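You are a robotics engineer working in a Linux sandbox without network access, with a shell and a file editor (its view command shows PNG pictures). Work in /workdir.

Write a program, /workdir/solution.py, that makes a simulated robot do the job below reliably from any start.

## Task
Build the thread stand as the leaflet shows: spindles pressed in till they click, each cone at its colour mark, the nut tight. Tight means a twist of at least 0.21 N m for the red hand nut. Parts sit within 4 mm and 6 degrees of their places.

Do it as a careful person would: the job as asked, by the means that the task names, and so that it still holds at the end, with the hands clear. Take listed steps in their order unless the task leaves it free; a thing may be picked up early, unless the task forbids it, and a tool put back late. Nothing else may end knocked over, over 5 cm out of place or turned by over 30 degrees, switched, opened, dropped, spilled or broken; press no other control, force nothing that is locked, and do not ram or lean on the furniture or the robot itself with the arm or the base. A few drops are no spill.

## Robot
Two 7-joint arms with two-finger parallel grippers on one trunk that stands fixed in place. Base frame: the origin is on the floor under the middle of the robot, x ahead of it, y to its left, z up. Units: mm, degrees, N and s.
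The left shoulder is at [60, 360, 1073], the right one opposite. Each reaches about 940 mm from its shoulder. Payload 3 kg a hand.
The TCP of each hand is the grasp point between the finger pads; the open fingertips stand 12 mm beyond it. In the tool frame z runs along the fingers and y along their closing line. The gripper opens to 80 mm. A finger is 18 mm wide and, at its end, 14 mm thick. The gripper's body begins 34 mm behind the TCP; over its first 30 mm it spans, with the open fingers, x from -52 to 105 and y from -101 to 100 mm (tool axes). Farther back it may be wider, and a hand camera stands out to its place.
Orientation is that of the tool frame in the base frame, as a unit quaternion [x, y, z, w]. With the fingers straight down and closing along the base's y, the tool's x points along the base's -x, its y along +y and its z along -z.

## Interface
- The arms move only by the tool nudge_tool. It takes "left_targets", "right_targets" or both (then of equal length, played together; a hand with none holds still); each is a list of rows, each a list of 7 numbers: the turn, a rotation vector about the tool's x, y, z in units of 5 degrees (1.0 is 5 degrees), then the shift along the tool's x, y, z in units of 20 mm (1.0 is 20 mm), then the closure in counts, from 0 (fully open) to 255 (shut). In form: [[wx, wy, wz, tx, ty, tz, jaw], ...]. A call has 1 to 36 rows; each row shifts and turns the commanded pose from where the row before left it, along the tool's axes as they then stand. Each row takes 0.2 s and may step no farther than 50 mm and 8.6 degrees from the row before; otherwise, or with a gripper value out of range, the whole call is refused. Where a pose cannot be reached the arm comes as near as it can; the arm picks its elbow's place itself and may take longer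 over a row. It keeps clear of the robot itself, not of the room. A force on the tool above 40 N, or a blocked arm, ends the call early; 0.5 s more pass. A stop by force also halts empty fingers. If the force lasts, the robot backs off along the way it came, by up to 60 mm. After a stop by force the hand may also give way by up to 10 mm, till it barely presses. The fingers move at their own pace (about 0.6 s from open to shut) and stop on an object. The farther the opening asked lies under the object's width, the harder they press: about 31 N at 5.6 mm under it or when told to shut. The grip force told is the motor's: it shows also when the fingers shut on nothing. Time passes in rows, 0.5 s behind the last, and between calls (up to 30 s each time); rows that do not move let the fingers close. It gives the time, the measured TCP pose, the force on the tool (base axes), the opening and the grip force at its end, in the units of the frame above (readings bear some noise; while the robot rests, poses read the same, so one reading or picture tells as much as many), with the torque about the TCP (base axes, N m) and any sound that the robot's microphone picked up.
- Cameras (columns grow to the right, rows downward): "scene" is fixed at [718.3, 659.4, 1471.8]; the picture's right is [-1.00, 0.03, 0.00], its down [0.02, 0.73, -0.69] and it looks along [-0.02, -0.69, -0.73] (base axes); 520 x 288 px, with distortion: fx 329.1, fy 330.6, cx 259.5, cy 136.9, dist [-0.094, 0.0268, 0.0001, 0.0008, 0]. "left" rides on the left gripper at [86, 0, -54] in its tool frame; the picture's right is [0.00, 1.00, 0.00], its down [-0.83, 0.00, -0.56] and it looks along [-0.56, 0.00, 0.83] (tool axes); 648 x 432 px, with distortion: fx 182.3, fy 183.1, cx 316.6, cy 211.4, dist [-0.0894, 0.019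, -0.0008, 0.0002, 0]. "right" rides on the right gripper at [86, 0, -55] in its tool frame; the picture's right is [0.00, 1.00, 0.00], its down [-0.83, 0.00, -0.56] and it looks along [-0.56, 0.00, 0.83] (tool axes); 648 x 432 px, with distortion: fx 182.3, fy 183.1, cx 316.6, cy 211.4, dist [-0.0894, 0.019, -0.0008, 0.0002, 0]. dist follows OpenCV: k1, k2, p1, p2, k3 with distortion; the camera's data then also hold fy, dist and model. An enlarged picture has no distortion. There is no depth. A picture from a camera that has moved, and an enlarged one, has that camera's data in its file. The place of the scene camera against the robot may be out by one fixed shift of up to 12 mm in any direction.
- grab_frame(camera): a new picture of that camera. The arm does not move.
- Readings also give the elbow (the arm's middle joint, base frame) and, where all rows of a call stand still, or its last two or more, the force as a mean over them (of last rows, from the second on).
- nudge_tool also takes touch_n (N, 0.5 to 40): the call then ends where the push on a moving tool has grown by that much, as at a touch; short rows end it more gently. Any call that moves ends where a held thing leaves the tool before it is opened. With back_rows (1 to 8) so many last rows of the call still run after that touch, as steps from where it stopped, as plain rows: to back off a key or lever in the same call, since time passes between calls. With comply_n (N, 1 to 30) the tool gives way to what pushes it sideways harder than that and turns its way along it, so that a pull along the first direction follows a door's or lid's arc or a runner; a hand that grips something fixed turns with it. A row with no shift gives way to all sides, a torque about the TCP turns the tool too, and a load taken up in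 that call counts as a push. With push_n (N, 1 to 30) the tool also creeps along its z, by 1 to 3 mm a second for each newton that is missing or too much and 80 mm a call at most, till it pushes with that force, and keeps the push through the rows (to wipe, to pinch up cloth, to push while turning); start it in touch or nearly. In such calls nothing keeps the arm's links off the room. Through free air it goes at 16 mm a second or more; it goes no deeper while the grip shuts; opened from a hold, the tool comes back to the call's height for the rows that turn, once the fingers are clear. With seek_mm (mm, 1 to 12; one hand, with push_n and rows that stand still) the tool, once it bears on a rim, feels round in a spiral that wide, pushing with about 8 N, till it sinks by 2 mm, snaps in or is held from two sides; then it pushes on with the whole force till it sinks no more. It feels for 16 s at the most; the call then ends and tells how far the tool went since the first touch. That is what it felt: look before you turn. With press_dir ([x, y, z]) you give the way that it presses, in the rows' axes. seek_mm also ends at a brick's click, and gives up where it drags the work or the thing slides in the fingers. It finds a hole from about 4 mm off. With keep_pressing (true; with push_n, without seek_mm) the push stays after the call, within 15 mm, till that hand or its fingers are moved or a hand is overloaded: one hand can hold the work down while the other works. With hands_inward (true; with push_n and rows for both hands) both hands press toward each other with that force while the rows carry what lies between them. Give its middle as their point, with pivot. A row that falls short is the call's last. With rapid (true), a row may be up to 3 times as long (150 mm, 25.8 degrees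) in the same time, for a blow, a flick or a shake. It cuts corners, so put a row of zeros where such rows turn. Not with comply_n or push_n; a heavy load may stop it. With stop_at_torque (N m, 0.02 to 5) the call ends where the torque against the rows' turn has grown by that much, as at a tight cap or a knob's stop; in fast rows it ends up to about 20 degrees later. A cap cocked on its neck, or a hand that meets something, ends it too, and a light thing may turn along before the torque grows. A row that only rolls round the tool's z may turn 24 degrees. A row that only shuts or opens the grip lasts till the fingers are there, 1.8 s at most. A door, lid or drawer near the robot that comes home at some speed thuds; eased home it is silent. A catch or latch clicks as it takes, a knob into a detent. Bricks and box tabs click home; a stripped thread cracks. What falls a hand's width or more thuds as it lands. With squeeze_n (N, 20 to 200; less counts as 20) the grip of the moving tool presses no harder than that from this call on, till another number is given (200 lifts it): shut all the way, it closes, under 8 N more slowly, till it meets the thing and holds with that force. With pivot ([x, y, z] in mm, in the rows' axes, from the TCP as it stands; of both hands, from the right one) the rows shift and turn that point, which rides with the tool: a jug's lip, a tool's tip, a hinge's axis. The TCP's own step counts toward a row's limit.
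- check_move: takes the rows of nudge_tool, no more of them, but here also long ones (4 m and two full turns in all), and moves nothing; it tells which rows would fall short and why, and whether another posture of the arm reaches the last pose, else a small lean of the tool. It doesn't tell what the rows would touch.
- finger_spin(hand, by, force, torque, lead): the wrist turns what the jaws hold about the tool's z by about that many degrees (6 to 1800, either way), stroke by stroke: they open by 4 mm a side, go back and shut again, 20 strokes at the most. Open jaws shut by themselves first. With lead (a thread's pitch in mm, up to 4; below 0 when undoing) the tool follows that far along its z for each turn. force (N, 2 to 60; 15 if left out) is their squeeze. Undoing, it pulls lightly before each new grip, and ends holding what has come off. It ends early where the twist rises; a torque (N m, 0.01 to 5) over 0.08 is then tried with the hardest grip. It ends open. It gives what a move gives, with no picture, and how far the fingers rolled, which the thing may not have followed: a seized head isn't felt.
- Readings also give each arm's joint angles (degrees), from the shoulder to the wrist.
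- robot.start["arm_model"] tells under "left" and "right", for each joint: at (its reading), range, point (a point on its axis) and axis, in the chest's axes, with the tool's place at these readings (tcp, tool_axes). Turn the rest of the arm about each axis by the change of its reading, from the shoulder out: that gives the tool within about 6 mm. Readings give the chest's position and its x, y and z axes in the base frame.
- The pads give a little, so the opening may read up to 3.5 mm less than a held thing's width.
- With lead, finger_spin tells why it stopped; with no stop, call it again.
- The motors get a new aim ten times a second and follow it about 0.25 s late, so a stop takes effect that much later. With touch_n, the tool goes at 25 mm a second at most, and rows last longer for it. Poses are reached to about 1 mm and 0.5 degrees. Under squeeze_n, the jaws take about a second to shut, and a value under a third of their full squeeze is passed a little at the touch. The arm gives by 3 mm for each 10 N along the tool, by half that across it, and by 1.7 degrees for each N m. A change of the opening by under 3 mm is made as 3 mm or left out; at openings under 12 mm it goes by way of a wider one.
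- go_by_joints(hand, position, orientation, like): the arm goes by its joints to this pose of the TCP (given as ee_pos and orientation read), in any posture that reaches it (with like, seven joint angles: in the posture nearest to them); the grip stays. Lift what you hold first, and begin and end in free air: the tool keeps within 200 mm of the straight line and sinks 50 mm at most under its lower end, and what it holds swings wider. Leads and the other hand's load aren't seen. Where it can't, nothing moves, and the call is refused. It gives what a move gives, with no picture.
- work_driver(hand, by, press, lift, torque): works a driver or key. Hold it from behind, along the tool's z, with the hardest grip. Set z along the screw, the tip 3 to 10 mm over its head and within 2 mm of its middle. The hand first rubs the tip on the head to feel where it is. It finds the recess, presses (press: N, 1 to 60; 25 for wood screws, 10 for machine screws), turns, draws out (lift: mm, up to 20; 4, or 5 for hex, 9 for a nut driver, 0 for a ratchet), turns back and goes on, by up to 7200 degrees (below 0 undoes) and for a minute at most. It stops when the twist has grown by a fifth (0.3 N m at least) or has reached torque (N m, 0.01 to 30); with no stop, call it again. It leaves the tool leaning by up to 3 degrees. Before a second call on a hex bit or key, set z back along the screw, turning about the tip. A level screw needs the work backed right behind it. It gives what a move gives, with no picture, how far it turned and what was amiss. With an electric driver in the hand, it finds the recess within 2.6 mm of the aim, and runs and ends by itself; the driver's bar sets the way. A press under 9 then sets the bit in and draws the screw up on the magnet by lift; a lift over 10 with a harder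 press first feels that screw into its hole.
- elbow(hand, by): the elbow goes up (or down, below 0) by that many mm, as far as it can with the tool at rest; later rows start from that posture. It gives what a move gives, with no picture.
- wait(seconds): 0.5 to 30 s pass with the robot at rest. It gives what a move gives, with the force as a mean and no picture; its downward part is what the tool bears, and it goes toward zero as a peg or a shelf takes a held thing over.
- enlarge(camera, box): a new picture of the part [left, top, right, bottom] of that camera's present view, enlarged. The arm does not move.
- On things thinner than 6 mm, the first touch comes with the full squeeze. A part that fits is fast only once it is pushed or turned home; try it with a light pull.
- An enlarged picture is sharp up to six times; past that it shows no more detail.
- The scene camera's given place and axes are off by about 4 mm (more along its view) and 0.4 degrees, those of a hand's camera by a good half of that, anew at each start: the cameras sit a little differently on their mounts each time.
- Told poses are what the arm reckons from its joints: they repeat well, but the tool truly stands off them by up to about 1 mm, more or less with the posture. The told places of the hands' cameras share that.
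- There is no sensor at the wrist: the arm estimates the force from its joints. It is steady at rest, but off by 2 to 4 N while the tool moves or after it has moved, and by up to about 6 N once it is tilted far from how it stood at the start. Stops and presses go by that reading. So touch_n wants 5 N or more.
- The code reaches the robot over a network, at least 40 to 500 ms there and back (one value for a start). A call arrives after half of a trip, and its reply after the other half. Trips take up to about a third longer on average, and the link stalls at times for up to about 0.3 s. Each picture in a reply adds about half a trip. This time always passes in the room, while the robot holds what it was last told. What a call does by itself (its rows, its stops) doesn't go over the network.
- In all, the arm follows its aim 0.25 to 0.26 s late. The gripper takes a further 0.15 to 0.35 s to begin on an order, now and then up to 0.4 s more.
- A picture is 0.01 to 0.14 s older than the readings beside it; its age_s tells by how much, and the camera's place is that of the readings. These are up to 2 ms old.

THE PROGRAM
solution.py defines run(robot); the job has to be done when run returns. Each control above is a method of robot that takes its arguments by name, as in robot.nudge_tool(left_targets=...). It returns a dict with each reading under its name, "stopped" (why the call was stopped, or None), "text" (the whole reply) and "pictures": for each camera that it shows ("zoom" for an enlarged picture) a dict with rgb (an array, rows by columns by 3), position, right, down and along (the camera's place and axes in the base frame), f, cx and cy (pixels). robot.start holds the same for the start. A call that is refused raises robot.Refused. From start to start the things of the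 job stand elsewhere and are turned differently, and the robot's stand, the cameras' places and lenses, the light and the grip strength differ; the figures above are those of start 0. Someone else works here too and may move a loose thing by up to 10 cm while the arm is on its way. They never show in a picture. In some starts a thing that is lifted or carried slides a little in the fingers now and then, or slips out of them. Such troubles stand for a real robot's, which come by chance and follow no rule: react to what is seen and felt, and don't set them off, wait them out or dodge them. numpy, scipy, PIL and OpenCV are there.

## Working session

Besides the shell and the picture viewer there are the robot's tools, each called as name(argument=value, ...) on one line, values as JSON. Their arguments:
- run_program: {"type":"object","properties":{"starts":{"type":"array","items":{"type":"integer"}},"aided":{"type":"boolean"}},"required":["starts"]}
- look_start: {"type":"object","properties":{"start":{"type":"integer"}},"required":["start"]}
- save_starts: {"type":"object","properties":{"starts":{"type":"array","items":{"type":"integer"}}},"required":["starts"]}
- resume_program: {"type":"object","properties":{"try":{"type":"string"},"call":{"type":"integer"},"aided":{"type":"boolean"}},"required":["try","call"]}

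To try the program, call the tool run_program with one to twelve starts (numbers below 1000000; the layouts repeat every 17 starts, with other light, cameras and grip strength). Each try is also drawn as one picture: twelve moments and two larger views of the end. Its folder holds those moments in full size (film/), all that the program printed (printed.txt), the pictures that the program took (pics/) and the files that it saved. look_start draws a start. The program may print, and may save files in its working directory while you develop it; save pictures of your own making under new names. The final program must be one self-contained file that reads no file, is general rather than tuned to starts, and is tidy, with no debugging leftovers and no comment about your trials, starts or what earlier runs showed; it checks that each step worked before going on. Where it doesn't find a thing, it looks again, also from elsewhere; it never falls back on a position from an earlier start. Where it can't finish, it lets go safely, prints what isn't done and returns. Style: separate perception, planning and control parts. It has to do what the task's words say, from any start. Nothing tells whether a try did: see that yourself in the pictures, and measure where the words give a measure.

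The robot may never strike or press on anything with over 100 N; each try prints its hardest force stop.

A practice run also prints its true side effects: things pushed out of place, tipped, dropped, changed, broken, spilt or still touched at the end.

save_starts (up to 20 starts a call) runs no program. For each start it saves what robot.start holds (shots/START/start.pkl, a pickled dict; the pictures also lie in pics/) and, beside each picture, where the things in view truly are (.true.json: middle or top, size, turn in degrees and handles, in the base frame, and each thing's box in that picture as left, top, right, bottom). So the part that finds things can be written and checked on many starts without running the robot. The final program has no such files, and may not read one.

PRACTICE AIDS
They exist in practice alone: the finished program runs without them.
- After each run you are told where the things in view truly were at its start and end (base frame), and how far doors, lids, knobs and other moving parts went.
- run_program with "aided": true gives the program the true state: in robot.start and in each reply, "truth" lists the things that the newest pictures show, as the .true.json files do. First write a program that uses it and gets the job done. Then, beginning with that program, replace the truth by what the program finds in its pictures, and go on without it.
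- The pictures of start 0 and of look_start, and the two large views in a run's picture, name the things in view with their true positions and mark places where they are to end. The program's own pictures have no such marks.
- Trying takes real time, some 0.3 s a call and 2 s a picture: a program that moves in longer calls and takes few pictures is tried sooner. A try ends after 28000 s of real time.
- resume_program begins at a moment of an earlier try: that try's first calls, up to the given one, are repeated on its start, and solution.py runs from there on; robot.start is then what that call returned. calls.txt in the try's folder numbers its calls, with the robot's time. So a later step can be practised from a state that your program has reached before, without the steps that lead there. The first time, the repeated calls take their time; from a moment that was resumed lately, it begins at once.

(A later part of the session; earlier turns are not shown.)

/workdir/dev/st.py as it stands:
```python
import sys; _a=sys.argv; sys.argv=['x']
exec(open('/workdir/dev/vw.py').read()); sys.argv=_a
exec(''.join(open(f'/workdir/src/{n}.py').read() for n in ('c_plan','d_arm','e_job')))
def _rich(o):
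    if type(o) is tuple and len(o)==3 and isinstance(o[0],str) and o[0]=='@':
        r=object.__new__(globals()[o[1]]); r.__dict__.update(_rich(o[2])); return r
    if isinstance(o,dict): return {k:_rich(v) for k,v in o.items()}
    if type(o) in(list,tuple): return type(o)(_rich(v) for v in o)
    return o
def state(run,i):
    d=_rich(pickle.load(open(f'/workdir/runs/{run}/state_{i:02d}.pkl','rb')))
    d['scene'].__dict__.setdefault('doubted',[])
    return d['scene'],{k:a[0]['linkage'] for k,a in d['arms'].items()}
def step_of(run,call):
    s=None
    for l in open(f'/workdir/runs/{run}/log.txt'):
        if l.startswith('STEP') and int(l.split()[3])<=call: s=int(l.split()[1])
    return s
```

```bash
cd /workdir && sed -n 1,330p src/b_see.py
```

```text
# ================================================================== perception
def step_up(value, width=0.05):
    return 0.5 + 0.5 * np.tanh(value / (2 * width))


def near_hue(tones, a, b, spread_a, spread_b):
    return np.exp(-((tones[..., 1] - a) / spread_a) ** 2 - ((tones[..., 2] - b) / spread_b) ** 2)


# Tones are log brightness, log red/green and log green/blue, each less that of the table top.
SHADES = {
    "wood": lambda t: near_hue(t, 0.01, 0.02, 0.09, 0.16),
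    "grey": lambda t: near_hue(t, -0.21, -0.34, 0.11, 0.14),
    "green": lambda t: near_hue(t, -0.41, -0.24, 0.11, 0.14),
    "red": lambda t: step_up(t[..., 1] - 0.28),
    "blue": lambda t: step_up(-0.62 - t[..., 2]),
    "yellow": lambda t: step_up(t[..., 2] - 0.28) * step_up(0.25 - t[..., 1]),
    "white": lambda t: near_hue(t, -0.19, -0.28, 0.12, 0.16) * step_up(t[..., 0] - 0.05),
    "black": lambda t: SHADES["grey"](t) * step_up(-0.05 - t[..., 0]),
    "light": lambda t: near_hue(t, -0.19, -0.31, 0.12, 0.16) * step_up(t[..., 0] + 0.2),
    "glare": lambda t: SHADES["paper"](t) * step_up(t[..., 0] - 0.45),
    "metal": lambda t: np.maximum(near_hue(t, -0.19, -0.31, 0.14, 0.18) * step_up(t[..., 0] + 0.45),
                                  SHADES["glare"](t)),
    "steel": lambda t: near_hue(t, -0.2 - 0.06 * t[..., 0], -0.3, 0.09, 0.2),
    "paper": lambda t: step_up(-0.12 - t[..., 2]),
    "bright": lambda t: np.clip(t[..., 0], -1.0, 0.6),
}


class View:
    """One picture, with the means to look up points of the room in it."""

    def __init__(self, picture, origin, axes, wood=0.0):
        self.origin, self.axes = np.asarray(origin, float), axes
        self.focal = np.array([picture["f"], picture.get("fy", picture["f"])])
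        self.middle = np.array([picture["cx"], picture["cy"]])
        self.dist = picture.get("dist")
        logs = np.log(cv2.GaussianBlur(picture["rgb"].astype(np.float32), (0, 0), 0.6) + 4)
        tones = np.dstack([logs.mean(2), logs[..., 0] - logs[..., 1], logs[..., 1] - logs[..., 2]])
        self.tones = (tones - wood).astype(np.float32)

    def project(self, points):
        """The pixels at which points appear."""
        local = (np.asarray(points, float) - self.origin) @ self.axes.T
        x, y = (local[..., i] / np.maximum(local[..., 2], 1.0) for i in (0, 1))
        if self.dist is not None:
            k1, k2, p1, p2 = self.dist[:4]
            r2 = x * x + y * y
            k = 1 + k1 * r2 + k2 * r2 * r2
            x, y = (x * k + 2 * p1 * x * y + p2 * (r2 + 2 * x * x),
                    y * k + 2 * p2 * x * y + p1 * (r2 + 2 * y * y))
        return np.stack([x, y], -1) * self.focal + self.middle

    def sample(self, points):
        pixels = np.clip(self.project(points), -9999, 9999).astype(np.float32)
        tones = cv2.remap(self.tones, pixels.reshape(-1, pixels.shape[-2], 2), None,
                          cv2.INTER_LINEAR, borderMode=cv2.BORDER_REPLICATE)
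        return tones.reshape(*pixels.shape[:-1], 3)

    def shows(self, points, slope=1.25):
        """Whether the points are in the picture, above the hand's body and not too far aside."""
        local = (np.asarray(points, float) - self.origin) @ self.axes.T
        pixels, size = self.project(points), np.array(self.tones.shape[1::-1])
        inside = ((pixels > 2) & (pixels < size - 3)).all(-1)
        return inside & (local[..., 1] < 0.72 * local[..., 2]) & (
            np.hypot(local[..., 0], local[..., 1]) < slope * local[..., 2])

    def beside_fingers(self, points):
        """Whether the points are off the parts of the picture that the wide open fingers take up."""
        local = (points - self.origin) @ self.axes.T
        return (local[..., 1] < 0.22 * local[..., 2]) | (np.abs(local[..., 0]) < 0.33 * local[..., 2])

    def pixel_size(self, point):
        return float((point - self.origin) @ self.axes[2] / self.focal[0])


def level_grid(area, height, pitch):
    xs, ys = np.arange(area[0], area[1], pitch), np.arange(area[2], area[3], pitch)
    return np.stack(np.meshgrid(xs, ys, [height], indexing="ij"), -1)[:, :, 0]


def table_tone(view):
    points = level_grid((540, 900, view.origin[1] - 250, view.origin[1] + 250), TABLE, 5.0)
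    return np.median(view.sample(points)[view.shows(points)], axis=0)


def find_mount(picture, opening):
    """The camera's true place and axes in the tool frame, from the seams of the finger pads."""
    t, points, normals = np.linspace(-5.5, 5.5, 12), [], []
    for side in (1, -1):
        points += [(8.35, side * (opening / 2 + 9.9), s + 2.5) for s in t]
        points += [(s, side * (opening / 2 + 8.42), -5.7) for s in t]
        normals += [(0, side, 0)] * 2 * len(t)
    points, normals = np.array(points), np.array(normals)
    view, best = View(picture, np.zeros(3), CAMERA_AXES), np.zeros(4)
    for span, count, gap in ((9.0, 19, 1.0), (1.2, 7, 0.5), (0.4, 5, 0.3), (0.15, 5, 0.25)):
        shifts = np.linspace(-span, span, count)
        rolls = np.linspace(-span, span, 5) * 0.6 if span < 2 else [0.0]
        grid = best + np.array(list(itertools.product(shifts, shifts, shifts, rolls)))
        unroll = Rotation.from_rotvec(-np.radians(grid[:, 3:]) * CAMERA_AXES[2]).as_matrix()
        seen = np.einsum("gij,gnj->gni", unroll,
                         points - CAMERA_PLACE - (grid[:, :3] @ CAMERA_AXES)[:, None])
        rise = (view.sample(seen + gap * normals) - view.sample(seen - gap * normals))[..., 0]
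        scores = (np.minimum(rise, 0.8) if gap > 0.4 else rise).mean(1)
        best = grid[scores.argmax()]
    if scores.max() < 0.4:
        return None
    roll = Rotation.from_rotvec(np.radians(best[3]) * CAMERA_AXES[2])
    return CAMERA_PLACE + best[:3] @ CAMERA_AXES, roll.apply(CAMERA_AXES)


# An outline is an array of rows: point, normal, and the sign of the step in brightness
# along the normal (0 where any change of tone will do).
def circle(radius, z, sign=0, x=0.0, y=0.0, count=40):
    normals = heading_fan(count)
    return np.c_[normals * radius + (x, y, z), normals, np.full(count, sign)]


def heading_fan(count):
    angles = np.arange(count) * 2 * np.pi / count
    return np.c_[np.cos(angles), np.sin(angles), np.zeros(count)]


def rectangle(half_x, half_y, z, sign=0, x=0.0, y=0.0, count=8):
    rows = []
    for side, t in itertools.product((1, -1), np.linspace(-0.8, 0.8, count)):
        rows.append((x + side * half_x, y + t * half_y, z, side, 0, 0, sign))
        rows.append((x + t * half_x, y + side * half_y, z, 0, side, 0, sign))
    return np.array(rows)


def flanks(kind, start, end, count, radius=None):
    """Both sides of a fallen part, between two distances from its foot."""
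    return np.array([(s - HEIGHT[kind] / 2, side * (radius or radius_at(kind, s)), radius_at(kind, s),
                      0, side, 0, 0) for s in np.linspace(start, end, count) for side in (1, -1)])


def rim(kind, s, count, radius=None):
    """The upper arc of a fallen part at a distance s from its foot."""
    radius, slope = radius or radius_at(kind, s), np.sin(np.radians(TAPERS[kind][1]))
    return np.array([(s - HEIGHT[kind] / 2 + slope * radius * np.cos(angle), radius * np.sin(angle),
                      radius_at(kind, s) + radius * np.cos(angle), 1, 0, 0, 0)
                     for angle in np.linspace(-0.9, 0.9, count)])


def silhouette(kind, tilt, distance):
    """The edge of a tilted round part about its middle, from straight above, and its bore if that shows."""
    ends = [circle(radius_at(kind, s), s - HEIGHT[kind] / 2)[:, :3] for s in (0, HEIGHT[kind])]
    bore = circle(4.5 if kind == "nut" else 5.6, HEIGHT[kind] / 2 * np.sign(90 - tilt), count=20)
    turn = Rotation.from_euler("y", -tilt, degrees=True)
    ends, bore[:, :3] = turn.apply(np.vstack(ends)), turn.apply(bore[:, :3])
    hull = cv2.convexHull((ends[:, :2] / (1 - ends[:, 2:] / distance)).astype(np.float32))[:, 0]
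    lengths = np.cumsum(np.linalg.norm(hull - np.roll(hull, 1, axis=0), axis=1))
    x, y = (np.interp(np.arange(50) * lengths[-1] / 50, lengths, xy, period=lengths[-1]) for xy in hull.T)
    normals = np.c_[np.roll(y, -1) - np.roll(y, 1), np.roll(x, 1) - np.roll(x, -1)]
    edge = np.c_[x, y, 0 * x, normals / np.linalg.norm(normals, axis=1, keepdims=True), 0 * x, 0 * x]
    return np.vstack([edge, bore]) if abs(90 - tilt) > 35 else edge


def hidden(points, origin, solids):
    """Which points have one of the prisms between them and the camera."""
    blocked, sight = np.zeros(len(points), bool), origin - points
    for prism, part in itertools.product(solids, (0.3, 0.65, 1.0)):
        climb = np.clip(part * (prism[6] - points[:, 2]) / sight[:, 2], 0, 1)
        blocked |= (climb > 0.004) & (side_distance(points + climb[:, None] * sight, prism) < 1e-9)
    return blocked


MAST_OUTLINE = np.vstack([rectangle(8.0, 8.0, MAST_SHOULDER), rectangle(5.5, 5.5, MAST_TENON),
                          circle(2.6, 213.0, count=24)])
ROD_TOPS = {"spindle": circle(4.5, 100.0, -1), "mast": MAST_OUTLINE}
EYELETS = np.vstack([circle(7.0, 12.0, -1, 0.0, y, 16) for y in STATIONS])
OUTLINES = {
    "plate": circle(27.7, 10.0, count=60),
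    "holder": np.vstack([circle(13.4, 34.0), circle(5.6, 34.0, 1)]),
    "cone": np.vstack([circle(10.15, 108.0), circle(8.2, 108.0, 1)]),
    "nut": np.vstack([circle(14.8, 16.0), circle(7.5, 16.0), circle(4.5, 16.0, 1)]),
    "seated holder": circle(16.5, 0.0),
    "spindle": np.vstack([circle(5.0, 99.1), circle(4.02, 100.0)]),
    "spindle foot": circle(5.0, 1.0)[np.r_[-9:10]],
    "mast": MAST_OUTLINE,
    "mast foot": np.array([*((8, y, 0, 1, 0, 0, 0) for y in np.linspace(-6, 6, 12)),
                           *((8, 8 * side, z, 0, side, 0, 0) for side in (1, -1)
                             for z in range(3, 40, 6))]),
    "bar": np.vstack([rectangle(11.0, 140.0, 12.0, count=16), rectangle(5.9, 5.9, 12.0, count=4),
                      EYELETS]),
    "base": np.vstack([rectangle(55.0, 160.0, BASE_TOP - 2, count=20),
                       *(rectangle(6.5, 16.0, BASE_TOP, 0, MARK_X, y, 4) for y in STATIONS)]),
    "boss": np.vstack([circle(11.55, BOSS_TOP), circle(6.45, BOSS_TOP), circle(5.1, BOSS_TOP - 1.3, 1)]),
    "socket": np.vstack([rectangle(14.0, 14.0, SOCKET_TOP), rectangle(8.5, 8.5, SOCKET_TOP - 2, 1)]),
    "fallen spindle": np.vstack([flanks("spindle", 3, 97, 20), rim("spindle", 0, 10, 4.0),
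                                 rim("spindle", 100, 10, 4.0)]),
    "fallen holder": np.vstack([flanks("holder", 3, 31, 14), rim("holder", 0, 14), rim("holder", 34, 14)]),
    "fallen cone": np.vstack([flanks("cone", 12, 92, 20), flanks("cone", 103, 107, 3, 10.3),
                              rim("cone", 7, 12, 25.0), rim("cone", 99, 8, 18.0), rim("cone", 108, 6, 10.3)]),
    "fallen mast": np.vstack([flanks("mast", 4, 185, 20), flanks("mast", 191, 198, 4, 5.5),
                              flanks("mast", 202, 211, 4, 4.0), rim("mast", 0, 10)]),
}


def edge_strength(view, points, normals, signs, gap):
    change = view.sample(points + gap * normals) - view.sample(points - gap * normals)
    any_change = np.sqrt(change[..., 0] ** 2 + 4 * (change[..., 1:] ** 2).sum(-1))
    strength = np.where(signs == 0, any_change, signs * change[..., 0])
    return strength / (np.abs(strength) + 0.15)


def fit_outline(view, outline, place, yaw=0.0, reach=4.0, turn=0.0, rise=0.0):
    """Slides an outline over a view: within reach sideways, turn in yaw and rise in height.

    Returns the place, the yaw and how well edges of the picture bear the outline out (0 to 1).
    """
    outline = outline[view.shows(turned(outline[:, :3], yaw) + place, 2.0)]
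    if len(outline) < 12:
        return np.array(place, float), yaw, 0.0
    centre = turned(outline[:, :3].mean(0), yaw) + place
    pixel, sight = view.pixel_size(centre), centre - view.origin
    moves = np.array([[1, 0, 0], [0, 1, 0], sight / sight[2]])
    spans, offset = np.array([reach, reach, rise, turn], float), np.zeros(4)
    count = int(np.clip(reach / max(0.7, pixel), 3, 12))
    counts = np.array([count, count, 3, 3])
    while True:
        step = spans / counts
        grid = offset + np.array(list(itertools.product(
            *(np.linspace(-s, s, 2 * n + 1) if s else [0.0] for s, n in zip(spans, counts)))))
        spin = Rotation.from_euler("z", yaw + grid[:, 3:], degrees=True).as_matrix()
        points = outline[:, :3] @ spin.swapaxes(1, 2) + (place + grid[:, :3] @ moves)[:, None]
        scores = edge_strength(view, points, outline[:, 3:6] @ spin.swapaxes(1, 2), outline[:, 6],
                               max(0.8 * step[0], 1.3 * pixel)).mean(1)
        offset = grid[scores.argmax()]
        if step[0] < 0.25 * pixel:
            return place + offset[:3] @ moves, yaw + offset[3], float(scores.max())
        spans, counts = step * (1.2, 1.2, 1.5, 1.5), np.array([3, 3, 3, 3])


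# A pattern is a list of rings: height, inner radius, outer radius, shade, weight.
def cone_pattern(colour):
    return [(8, 20, 24, colour, 0.25), (40, 17, 20, colour, 0.25), (70, 15, 17, colour, 0.2),
            (98, 12, 15, colour, 0.3), (108, 0, 6, colour, -0.3), (2, 31, 35, colour, -0.2),
            (98, 21, 25, colour, -0.2)]


PATTERNS = {
    "plate": [(10, 9, 25, "black", 1.0), (10, 32, 37, "grey", -0.7), (10, 32, 37, "wood", 0.2)],
    "holder": [(34, 7.5, 11.5, "light", 0.6), (34, 7.5, 11.5, "bright", 0.35),
               (34, 0, 3.5, "bright", -0.35), (34, 16, 20, "light", -0.4),
               (34, 16, 20, "black", -0.1), (0, 0, 12, "wood", -0.4), (0, 22, 30, "green", -0.5)],
    "nut": [(16, 9, 13, "red", 1.0), (16, 0, 5, "red", -0.3), (8, 21, 27, "red", -1.5),
            (8, 21, 27, "grey", -0.5), (8, 21, 27, "green", -1.0)],
    "spindle": [(100, 0, 3.2, "light", 1.1), (100, 8, 12, "grey", -1.5),
                (100, 8, 12, "green", -1.0)],
    "stray spindle": [(100, 0, 3.2, "light", 0.8), (100, 0, 3.2, "bright", 0.5),
                      (100, 7, 11, "light", -1.2), (100, 7, 11, "bright", -0.3)],
    "stray mast": [(213, 0, 3, "metal", 0.4), (200, 0, 5, "metal", 0.3), (189, 0, 7, "metal", 0.4),
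                   (213, 9, 14, "metal", -0.4), (189, 15, 20, "metal", -0.6)],
    **{colour: cone_pattern(colour) for colour in COLOURS},
}


def spot(view, pattern, foot, area, pitch=1.5, least=0.4, spacing=20.0):
    """Places in an area where a round thing standing at height foot fits the picture, best first."""
    margin = pitch * np.ceil(40 / pitch)
    area = np.array(area) + (-margin, margin, -margin, margin)
    total, planes = 0.0, {}
    for z, inner, outer, shade, weight in pattern:
        if z not in planes:
            planes[z] = view.sample(level_grid(area, foot + z, pitch))
        steps = np.arange(-int(outer / pitch), int(outer / pitch) + 1) * pitch
        radius = np.hypot(*np.meshgrid(steps, steps))
        ring = ((radius >= inner) & (radius <= outer)).astype(np.float32)
        total = total + weight * cv2.filter2D(SHADES[shade](planes[z]), -1, ring / ring.sum())
    grid = level_grid(area, foot, pitch)
    total[~(view.shows(grid) & view.shows(grid + max(planes) * UP))] = -1
    edge = int(margin / pitch)
    total, grid = total[edge:-edge, edge:-edge], grid[edge:-edge, edge:-edge]
    found = []
    while total.max() > least and len(found) < 12:
        index = np.unravel_index(total.argmax(), total.shape)
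        found.append((grid[index], float(total[index])))
        total[np.hypot(*(grid[..., i] - grid[index][i] for i in (0, 1))) < spacing] = -1
    return found


def shade_map(view, shade, grid, solids=()):
    """How much of a shade each point shows. If any prisms are given, they and the fingers do not count."""
    cover = (SHADES[shade](view.sample(grid)) * view.shows(grid, 1.8)).astype(np.float32)
    if len(solids):
        points = grid[cover > 0.05]
        cover[cover > 0.05] *= view.beside_fingers(points) & ~hidden(points, view.origin, solids)
    return cover


def spot_oblong(view, shade, half_x, half_y, z, area, pitch=3.0, solids=()):
    """The place, yaw and score of the oblong of a shade that fits best."""
    grid = level_grid(area, TABLE + z, pitch)
    cover = shade_map(view, shade, grid, solids)
    steps = np.arange(-int((half_y + 30) / pitch), int((half_y + 30) / pitch) + 1) * pitch
    cells = np.stack(np.meshgrid(steps, steps, indexing="ij"), -1)
    best = (None, 0.0, -1.0)
    for yaw in range(-90, 90, 3):
        outside = np.maximum(np.abs(cells @ heading(yaw)[:2]) - half_x,
                             np.abs(cells @ heading(yaw + 90)[:2]) - half_y)
        body, edge = outside < -1, (outside > 4) & (outside < 14)
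        kernel = (body / body.sum() - edge / edge.sum()).astype(np.float32)
        scores = cv2.filter2D(cover, -1, kernel, borderType=cv2.BORDER_CONSTANT)
        if scores.max() > best[2]:
            index = np.unravel_index(scores.argmax(), scores.shape)
            best = (grid[index] - z * UP, float(yaw), float(scores.max()))
    return best


LEAST_SCORE = {"plate": 0.9, "holder": 0.62, "nut": 0.42, "spindle": 0.8, **dict.fromkeys(COLOURS, 0.58)}
LEAST_QUALITY = {"plate": 0.5, "holder": 0.5, "nut": 0.6, "spindle": 0.5, "cone": 0.64, "base": 0.6}


def extent(thing, sinks):
    """The points that a view must take in for recognising a thing."""
    points = turned(OUTLINES[thing.kind][:, :3], thing.yaw) + thing.place
    return np.vstack([points - sink * UP for sink in (0, *sinks)])


def thread_colour(view, place):
    """The shade round the tip of a cone; white, which shadows tint, is what is left over."""
    tones = view.sample(circle(14.0, 98.0)[:, :3] + place)
    return next((shade for shade in ("red", "blue", "yellow", "green", "wood")
                 if SHADES[shade](tones).mean() > 0.4), "white")


def recognise(view, thing, reach, sinks=(), behind=(), turn=3.0, least=0.45):
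    """The thing as the view shows it within reach of its place, or None.
```

```bash
cd /workdir && sed -n 330,562p src/b_see.py
```

```text
    """The thing as the view shows it within reach of its place, or None.

    It may also stand lower by about one of the sinks, if that fits clearly better.
    Edges that lie behind the given things are left out.
    """
    outline, turn = OUTLINES[thing.kind], turn * (thing.kind in ("bar", "mast"))
    solids = np.vstack([prisms(behind, swell=2.5), prisms([thing] * (thing.kind == "mast"))])
    outline = outline[~hidden(thing.place + turned(outline[:, :3], thing.yaw), view.origin, solids)]
    level = fit_outline(view, outline, thing.place, thing.yaw, reach, turn)
    fits = [fit_outline(view, outline, thing.place - sink * UP, thing.yaw, reach, turn, 7.0)
            for sink in sinks]
    fits = [fit for fit in fits if abs(fit[0][2] - thing.place[2]) > 2 and fit[2] > level[2] + 0.04]
    place, yaw, quality = max([level, *fits], key=lambda fit: fit[2])
    if thing.kind in ROD_TOPS and quality < 0.62:
        top = view.sample(circle(2.0, HEIGHT[thing.kind])[:, :3] + place)
        quality *= SHADES["steel"](top).mean() > 0.4
    if quality < least or thing.colour not in ("", thread_colour(view, place)):
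        return None
    return Thing(thing.kind, place, yaw, thing.colour)


def lookalikes(known, kind):
    """The things that a search for a dropped part must not look at, as prisms."""
    return prisms([thing for thing in known
                   if thing.kind == kind or thing.kind not in ("base", "rack", "plate", "nut")], 4.0)


def spot_standing(view, kind, area, known, footing):
    """The likeliest place in an area for a rod that has come down on its foot, or None.

    For any rod, footing tells the height at which it would rest.
    """
    best, least = None, 0.64
    for ledge in (0.0, RACK_FLOOR, HEIGHT["plate"], BASE_TOP, HEIGHT["rack"], BOSS_TOP):
        for place, _ in spot(view, PATTERNS[f"stray {kind}"], TABLE + ledge, area, least=0.5):
            ray = place + HEIGHT[kind] * UP - view.origin
            beyond = view.origin + ray[None] * (TABLE - view.origin[2]) / ray[2]
            if (abs(footing(Thing(kind, place)) - place[2]) < 2 and view.beside_fingers(beyond)
                    and not hidden(beyond, view.origin, lookalikes(known, kind))):
                place, yaw, quality = max((fit_outline(view, ROD_TOPS[kind], place, yaw, 3.0, 15.0)
                                           for yaw in (-30, 0, 30)), key=lambda fit: fit[2])
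                if quality > least:
                    best, least = Thing(kind, place, yaw), quality
    return best


def dropped_shade(kind, colour):
    return {"plate": "black", "nut": "red"}.get(kind, "metal" if colour in ("", "white") else colour)


def spot_dropped(view, kind, colour, area, known):
    """The likeliest place in an area for a part that has fallen over or tumbled, or None."""
    radius = radius_at(kind, HEIGHT[kind] / 2)
    shade, solids = dropped_shade(kind, colour), lookalikes(known, kind)
    if f"fallen {kind}" in SHAPES:
        place, yaw, score = spot_oblong(view, shade, radius, 0.47 * HEIGHT[kind], radius, area, 2.0, solids)
        return Thing(f"fallen {kind}", place, wrap(yaw + 90, 180), colour) if score > 0.35 else None
    grid = level_grid(area, TABLE + 9.0, 2.0)
    share = cv2.GaussianBlur(shade_map(view, shade, grid, solids), (0, 0), 0.3 * radius)
    place = grid[np.unravel_index(share.argmax(), share.shape)] - 9.0 * UP
    return Thing(f"tumbled {kind}", place) if share.max() > 0.15 else None


def fits_on_side(view, guess):
    """Yields ways in which a part may lie on its side: quality, thing and points on its surface."""
    kind, length = f"fallen {guess.part}", HEIGHT[guess.part]
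    turns = {"holder": range(0, 360, 15), "spindle": [0]}.get(guess.part, [0, 180])
    slides = {"holder": [0], "mast": range(-32, 33, 16)}.get(guess.part, [-16, 0, 16])
    for turn, slide in itertools.product(turns, slides) if kind in SHAPES else ():
        place, yaw, quality = fit_outline(view, OUTLINES[kind], guess.point(slide), guess.yaw + turn,
                                          reach=9.0, turn=6.0)
        thing = Thing(kind, place, wrap(yaw), guess.colour)
        yield quality, thing, [thing.point(along * length, 0.0, 0.8 * HEIGHT[kind])
                               for along in np.linspace(-0.35, 0.35, 15)]


def fits_tumbled(view, guess):
    """The like for a squat part at any tilt."""
    part, kind = guess.part, f"tumbled {guess.part}"
    for tilt in TILTS.get(part, ()):
        middle = guess.place + UP * (TAPERS[part][0] * np.sin(np.radians(tilt))
                                     + HEIGHT[part] / 2 * abs(np.cos(np.radians(tilt))))
        outline = silhouette(part, tilt, view.origin[2] - middle[2])
        yaws, turn = (range(0, 360, 12), 12.0) if tilt % 180 else ([0], 0.0)
        for reach, rise in ((18.0, 12.0), (3.0, 6.0)):
            middle, yaw, _ = max((fit_outline(view, outline, middle, yaw, reach) for yaw in yaws),
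                                 key=lambda fit: fit[2])
            middle, yaw, quality = fit_outline(view, outline, middle, yaw, 3.0, turn, rise)
        yield (quality, Thing(kind, middle - HEIGHT[kind] / 2 * UP, wrap(yaw), tilt=tilt),
               middle + turned(0.75 * outline[:50, :3], yaw))


def recognise_dropped(view, guess):
    """A fallen or tumbled part as a close-up from straight above shows it, or None."""
    fits = (*fits_on_side(view, guess), *fits_tumbled(view, guess))
    quality, thing, surface = max(fits, key=lambda fit: fit[0])
    match = SHADES[dropped_shade(thing.part, thing.colour)](view.sample(surface)).mean()
    return thing if quality > 0.54 and match > 0.5 else None


def find_round(view, kind, area, foot):
    """The upright parts of a kind in an area, each with a score."""
    found = []
    for colour in COLOURS if kind == "cone" else ("",):
        name = colour or kind
        for place, score in spot(view, PATTERNS[name], foot, area, least=LEAST_SCORE[name]):
            place, _, quality = fit_outline(view, OUTLINES[kind], place)
            if quality >= LEAST_QUALITY[kind]:
                found.append((Thing(kind, place, 0.0, colour), score + quality))
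    return found


def find_misplaced(view, seats):
    """The cone, if it has come down on one of these seats."""
    return [cone for seat in seats
            for cone, _ in find_round(view, "cone", around(seat.place, 8), seat.place[2])
            if cone.colour == seat.colour][:1]


def find_bar(view):
    """The bar, as a dark strip that shows at least three of its eyelets."""
    place, yaw, _ = spot_oblong(view, "black", 11.0, 140.0, HEIGHT["bar"], WORK_AREA)
    sides = OUTLINES["bar"][np.abs(OUTLINES["bar"][:, 0]) == 11]
    place, yaw, _ = fit_outline(view, sides, place, yaw, 5.0, 3.0)
    places = place + np.outer(np.arange(-150, 151, 1.5), heading(yaw + 90))
    rims = turned(EYELETS[:, :3], yaw) + places[:, None]
    strength = edge_strength(view, rims, turned(EYELETS[:, 3:6], yaw), EYELETS[:, 6], 2.0)
    support = np.sort((strength * view.shows(rims, 1.8)).reshape(len(places), 4, -1).mean(2))[:, 1]
    if support.max() < 0.55:
        return []
    place, yaw, quality = fit_outline(view, OUTLINES["bar"], places[support.argmax()], yaw, 3.0, 2.0)
    return [(Thing("bar", place, yaw), quality)]


def find_base(view):
    """The base, turned so that its marks lie at MARK_X, and the station of each colour."""
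    place, yaw, _ = spot_oblong(view, "green", 55.0, 160.0, BASE_TOP, WORK_AREA)
    place, yaw, quality = max((fit_outline(view, OUTLINES["base"], place, yaw + turn, 5.0, 3.0)
                               for turn in (0, 180)), key=lambda fit: fit[2])
    base = Thing("base", place, wrap(yaw))
    tones = view.sample([[base.point(MARK_X, station + y, BASE_TOP) for y in (-8, 0, 8)]
                         for station in STATIONS])
    match = {colour: SHADES[colour](tones).mean(1) for colour in COLOURS}
    order = max(itertools.permutations(COLOURS),
                key=lambda order: sum(match[colour][i] for i, colour in enumerate(order)))
    if quality < LEAST_QUALITY["base"] or sum(match[c][i] for i, c in enumerate(order)) < 2.4:
        return None
    return base, dict(zip(order, STATIONS))


def find_leaflet(view):
    """The leaflet, by its foot: a long line with the table before it and paper behind."""
    leaflet, least = None, 0.6
    for yaw in range(-24, 25, 2):
        grid = level_grid((-130, 130, -450, 450), TABLE, 4.0) @ turned(np.eye(3), yaw) + (970, 0, 0)
        paper = SHADES["paper"](view.sample(grid))
        scores = cv2.blur((paper[3:] - paper[:-3]) * view.shows(grid[3:], 2.2), (105, 1))
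        if scores.max() > least:
            row, column = np.unravel_index(scores.argmax(), scores.shape)
            leaflet, least = Thing("leaflet", grid[row + 1, column], yaw), scores.max()
    return leaflet


def find_rack(view, spindles):
    """The rack and the parts in it, from a full row of spindles."""
    for first, last in itertools.combinations(spindles, 2):
        pitch = (last.place - first.place) / 3
        row = [[other for other in spindles if apart(other.place, first.place + i * pitch) < 5]
               for i in range(4)]
        if all(row) and abs(np.linalg.norm(pitch) - RACK_PITCH) < 3:
            yaw = wrap(bearing(pitch) + 90, 180)
            ends = (first.place - pitch, last.place + pitch)
            end = max(ends, key=lambda end: fit_outline(view, MAST_OUTLINE, end, yaw)[2])
            middle = min(row[1][0].place, row[2][0].place, key=lambda place: apart(place, end))
            return (Thing("rack", middle - RACK_FLOOR * UP, yaw),
                    [Thing("mast", end, yaw), *(near[0] for near in row)])
    return None


def find_parts(view, area, fitted):
    """The loose parts in an area, surest first, less those that are only fitted ones seen askew."""
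    def top(thing):
        return view.project(thing.point(z=HEIGHT[thing.kind]))

    kinds = [kind for kind in COUNT if sum(thing.kind == kind for thing in fitted) < COUNT[kind]]
    found = find_bar(view) if "bar" in kinds else []
    for kind in ("spindle", "plate", "holder", "cone", "nut"):
        if kind in kinds:
            found += find_round(view, kind, area, TABLE + RACK_FLOOR * (kind == "spindle"))
    return [thing for thing, _ in sorted(found, key=lambda pair: -pair[1])
            if not any(other.kind == thing.kind and np.linalg.norm(top(other) - top(thing))
                       * view.pixel_size(other.place) < 20 for other in fitted)]


class Camera:
    """A hand's camera. Its pose on the hand is calibrated from the fingers and from parallax."""

    def __init__(self, robot, side):
        self.robot, self.side, self.wood = robot, side, 0.0
        self.place, self.axes = CAMERA_PLACE, CAMERA_AXES
        self.frame = View(robot.start["pictures"][side], CAMERA_PLACE, CAMERA_AXES)

    def view(self, picture, tcp, tool=None):
        if tool is None:
            tool = np.array([picture[axis] for axis in ("right", "down", "along")]).T @ CAMERA_AXES
        return View(picture, tcp + tool @ self.place, self.axes @ tool.T, self.wood)

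    def wide(self, tcp):
        return self.view(self.robot.grab_frame(camera=self.side)["pictures"][self.side], tcp)

    def enlarged(self, box):
        box = [float(edge) for edge in box]
        return self.robot.enlarge(camera=self.side, box=box)["pictures"]["zoom"]

    def close_up(self, points, tcp, tool=None):
        """An enlarged view that takes in these points of the tool frame."""
        pixels, size = self.frame.project(points), np.array(self.frame.tones.shape[1::-1])
        half = np.clip(((np.ptp(pixels, axis=0) / 2 + 16) / (3, 2)).max(), 18, 108) * np.array([3, 2])
        middle = np.clip((pixels.min(0) + pixels.max(0)) / 2, half, size - half)
        return self.view(self.enlarged([*(middle - half), *(middle + half)]), tcp, tool)

    def calibrate_on_fingers(self, opening):
        mount = find_mount(self.enlarged([205, 215, 429, 364]), opening)
        if mount:
            self.place, self.axes = mount
        return bool(mount)

    def calibrate_on_parallax(self, tool, climb, drift):
        """Corrects the tilt, given how far a fixed thing seemed to drift as the hand climbed."""
        turn = Rotation.from_rotvec(tool.inv().apply(np.cross(UP, drift) / climb))
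        self.place, self.axes = turn.apply(self.place), turn.apply(self.axes)
```

```bash
cd /workdir && sed -n 350,370p runs/038_start70/log.txt | cut -c1-220; sed -n 405,456p runs/038_start70/log.txt | cut -c1-220; cat tmp/v4.py; python3 tmp/v4.py 038_start70:2 038_start70:77 038_start70:78 038_start70:95
```

```text
==== ('holder', -52.0)
PICK holder [653.3 -37.9 740. ] Grip(side='right', lean=20, behind=0, above=26) [653.3 -37.9 766.   30.   20. ] -> [791.3 -39.7 832.   26.5  20. ]
    304 r grip 44 43.7 [736.2  31.6 883.3  36.1  25. ] F [ 2.4 -0.2 -1.4] T -0.07 
    305 r [653.3 -37.9 802.7  30.   20. ] e [-0.2 -0.1 -0.5  0.   0.1] F [ 2.6 -0.5 -1.7] T 0.06 g 43.7 q40,11  
  survey 77 s0 p0 h2 c3 m1 b1 n1
  see 78 holder [653.3 -37.9 740. ] d None  q 0.14 [([652.0, -40.0], [740.0, 774.0], -65.0, 0), ([644.0, -44.0], [774.0, 808.0], -76.0, 0)]
  see 79 holder [653.3 -37.9 740. ] d None  q 0.18 [([652.0, -40.0], [740.0, 774.0], -65.0, 0), ([644.0, -44.0], [774.0, 808.0], -76.0, 0)]
!! Trying again: the holder is no longer where it was.
    309 r [ 700. -480. 1050.  -20.   20.] e [-0.2 -0.6 -1.5  0.   0.1] F [ 1.9 -1.2  0. ] T 0.03 g 43.7 q10,6  
    310 l [ 690.  230. 1010.    0.   25.] e [ 0.5 -0.4 -1.   0.2 -0. ] F [1.9 0.4 2.2] T 0.05 g 44.2 q12,24  
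    311 l grip 80.0 79.9 [ 690.5  229.6 1009.     0.2   25. ] F [1.9 0.1 2.1] T 0.06 
  survey 80 s0 p0 h1 c3 m1 b1 n1
    313 l [ 700.  480. 1050.   20.   20.] e [0.5 0.  0.3 0.  0.1] F [ 2.5 -0.5  1.4] T -0.06 g 79.9 q10,17  
    314 r [ 616.7 -102.8  885.2   24.8   35. ] e [0.1 0.5 0.1 0.2 0. ] F [ 1.4 -0.6 -0.8] T 0.0 g 43.7 q24,-10  
    315 r grip 80.0 79.7 [ 616.7 -102.5  885.4   25.    35. ] F [ 1.4 -0.7 -0.5] T 0.01 
  survey 81 s0 p0 h1 c3 m1 b1 n1
NOTE fallen 82 fallen holder [652.7 -79.9 740. ] -99 0.0 q 0.80 True [([652.0, -80.0, 754.0], 156.0, 95)]
    318 r [ 690. -230. 1010.    0.   25.] e [ 0.2 -0.1  0.6 -0.2  0.1] F [ 2.1 -1.3 -0.7] T -0.05 g 79.7 q11,2  
    319 r grip 80.0 79.7 [ 690.3 -230.1 1010.6   -0.2   25.1] F [ 2.1 -1.3 -0.8] T -0.05 
  survey 83 s0 p0 h1 c3 m1 b1 n1
RECOVER [('cone holder', [652.0, -80.0, 754.0], 156.0, 95)]
    354 r [ 569.8 -319.7  775.6  -55.    71.2] e [-0.4 -0.6 -0.7  0.1 -0.2] F [ 2.8 -4.8  3.7] T -0.23 g 29.8 q85,-60  
    355 r [ 569.8 -319.7  774.9  -55.    71.2] e [-0.4  0.4 -0.1 -0.  -0. ] F [ 2.7 -5.2  3.8] T -0.26 g 29.8 q85,-60  
    356 r [ 569.8 -319.7  794.5  -55.    71.2] e [ 0.  -0.  -0.5 -0.  -0. ] F [ 1.9 -4.4  3. ] T -0.21 g 29.8 q83,-61  
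    357 r [ 569.8 -319.7  774.5  -55.    71.2] e [ 0.3  0.4  0.2 -0.  -0.2] F [ 1.7 -4.2  4.7] T -0.02 g 29.8 q85,-60 touch 
    358 r grip 44 43.7 [ 570.1 -319.2  775.   -54.9   71.4] F [ 2.5 -4.5  5.8] T -0.09 
    359 r [ 569.8 -319.7  802.7  -55.    71.2] e [ 0.1 -0.2  0.  -0.   0.2] F [ 2.4 -5.4  3.2] T -0.13 g 43.7 q82,-62  
    360 r [ 505.8 -296.   822.7  -20.5   15. ] e [-0.   0.2  0.6  0.1  0.1] F [ 2.3 -0.8 -0.3] T -0.03 g 43.7 q14,-23  
  see 90 seated holder [ 570. -320.  740.] d None  q 0.29 []
!! Trying again: the holder is not where it was put.
    362 r [ 700. -480. 1050.  -20.   20.] e [ 0.5  0.3  0.   0.  -0.1] F [ 2.2 -0.8  1.1] T -0.03 g 43.7 q10,-10  
    363 l [ 690.  230. 1010.    0.   25.] e [-0.1 -0.5 -0.7  0.2 -0. ] F [ 0.4 -0.5  3.3] T 0.26 g 79.9 q12,23  
    364 l grip 80.0 79.9 [ 689.9  229.6 1009.6    0.3   25. ] F [ 0.4 -0.6  3.3] T 0.26 
  survey 91 s0 p0 h1 c3 m1 b1 n1
    366 l [547.1 128.3 885.2   1.3  35. ] e [ 0.6  0.6 -0.3 -0.1  0. ] F [ 2.2 -0.3  2.3] T 0.05 g 79.9 q15,24  
    367 l grip 80.0 79.9 [547.7 129.  885.    1.2  35. ] F [ 2.2 -0.2  2.2] T 0.05 
  survey 92 s0 p0 h1 c3 m1 b1 n1
 note fallen 93 fallen holder [586.  131.2 753. ] -90 0.0 q 0.38 False []
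    370 l [ 700.  480. 1050.   20.   20.] e [ 0.   0.   0.3  0.1 -0. ] F [0.6 0.3 0.7] T 0.04 g 79.9 q11,22  
    371 r [ 690. -230. 1010.    0.   25.] e [-0.5  0.8 -0.6  0.1 -0. ] F [ 2.3 -1.   1.2] T 0.12 g 43.7 q11,-3  
    372 r grip 80.0 79.7 [ 689.5 -229.3 1009.4    0.1   25. ] F [ 2.4 -1.   1.6] T 0.11 
  survey 94 s0 p0 h2 c3 m1 b1 n1
RECOVER []
    374 r [ 700. -480. 1050.  -20.   20.] e [-0.1 -0.9 -0.2  0.1  0.1] F [ 1.4 -0.9 -0.4] T -0.02 g 79.7 q10,-10  
PICK holder [630.5 -49.5 740. ] Grip(side='left', lean=25, behind=0, above=26) [630.5 -49.5 766.  -35.   25. ] -> [791.3 -39.7 822.2 -28.5  25. ]
    375 l grip 44 43.9 [ 700.   480.  1050.3   20.1   20. ] F [ 1.6 -0.4  0.8] T 0.09 
    376 l [630.5 -49.5 802.7 -35.   25. ] e [-0.3  0.2 -0.8 -0.1  0.1] F [3.1 0.5 2.4] T -0.04 g 43.9 q46,18  
  survey 95 s0 p0 h2 c3 m1 b1 n1
  see 96 holder [630.5 -49.5 740. ] d None  q 0.14 [([652.0, -40.0], [740.0, 774.0], -64.0, 0)]
  see 97 holder [630.5 -49.5 740. ] d None  q 0.17 [([652.0, -40.0], [740.0, 774.0], -64.0, 0)]
!! Trying again: the holder is no longer where it was.
    380 l [ 690.  230. 1010.    0.   25.] e [ 0.6  0.2 -0.8 -0.3 -0. ] F [ 2.4 -0.5  0.8] T 0.15 g 43.9 q13,30  
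    381 l grip 80.0 79.9 [ 690.6  230.1 1009.3    0.2   25. ] F [ 1.  -0.3  0.7] T 0.07 
  survey 98 s0 p0 h1 c3 m1 b1 n1
    383 l [ 700.  480. 1050.   20.   20.] e [-0.4  0.2 -1.   0.1 -0. ] F [ 1.6 -0.3  1.6] T 0.18 g 79.9 q11,23  
    384 r [613.6 -68.4 885.2  27.8  35. ] e [ 0.   0.3 -0.3  0.2  0. ] F [ 1.8 -0.8  0.4] T 0.23 g 79.7 q25,-2  
    385 r grip 80.0 79.7 [613.5 -68.2 885.1  27.9  35. ] F [ 1.6 -0.9  0.3] T 0.23 
  survey 99 s0 p0 h1 c3 m1 b1 n1
 note fallen 100 fallen holder [ 562.  -110.3  753. ] -90 0.0 q 0.39 False []
    388 r [ 690. -230. 1010.    0.   25.] e [-0.3 -0.4 -0.1 -0.2 -0. ] F [ 1.3 -1.4  0.3] T 0.05 g 79.7 q11,-15  
    389 r grip 80.0 79.7 [ 689.7 -230.3 1009.8   -0.2   25. ] F [ 1.4 -1.4  0.4] T 0.05 
  survey 101 s0 p0 h1 c3 m1 b1 n1
    391 r [ 525.1 -124.   885.2    0.1   35. ] e [-0.3 -0.1 -0.4 -0.2 -0.1] F [ 1.6 -2.7  1.1] T 0.19 g 79.7 q11,-12  
    392 r grip 80.0 79.7 [ 524.8 -124.2  884.9   -0.3   34.9] F [ 1.7 -2.9  0.9] T 0.21 
  survey 102 s0 p0 h1 c3 m1 b1 n1
NOTE fallen 103 tumbled holder [665.1 -27.9 723.5] 0 0 q 0.62 True [([652.0, -40.0, 757.0], -64.0, 0)]
RECOVER []
    395 r [631.  -46.6 885.2  28.7  35. ] e [-0.  -0.1 -0.5  0.2 -0.1] F [ 1.8 -1.1 -0.1] T 0.0 g 79.7 q29,3  
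    396 r grip 80.0 79.7 [630.9 -46.6 884.7  28.9  34.9] F [ 2.  -1.2 -0.2] T 0.01 
  survey 104 s0 p0 h1 c3 m1 b1 n1
NOTE fallen 105 tumbled holder [651.  -40.8 722.2] 0 0 q 0.72 True [([652.0, -40.0, 757.0], -64.0, 0)]
    399 r [ 700. -480. 1050.  -20.   20.] e [-0.8 -0.3  0.3 -0.  -0.1] F [ 1.8 -1.   0.3] T 0.01 g 79.7 q11,28  
NOTE take tumbled holder Grip(side='left', lean=0, behind=0, above=25.0) [651.  -40.8 752.5 -35.    0. ] -> tumbled holder [730. 350. 760.  55.   0.] 44
import sys; a=sys.argv[1:]; sys.argv=['x']
exec(open('/workdir/dev/st.py').read())
ims=[];C={}
for x in a:
    r,i=x.split(':'); E=C.setdefault(r,None) or load(r); C[r]=E; ims.append(draw(mk(E[int(i)]),label=x[4:]))
sheet(ims,min(3,len(ims)),520)
```

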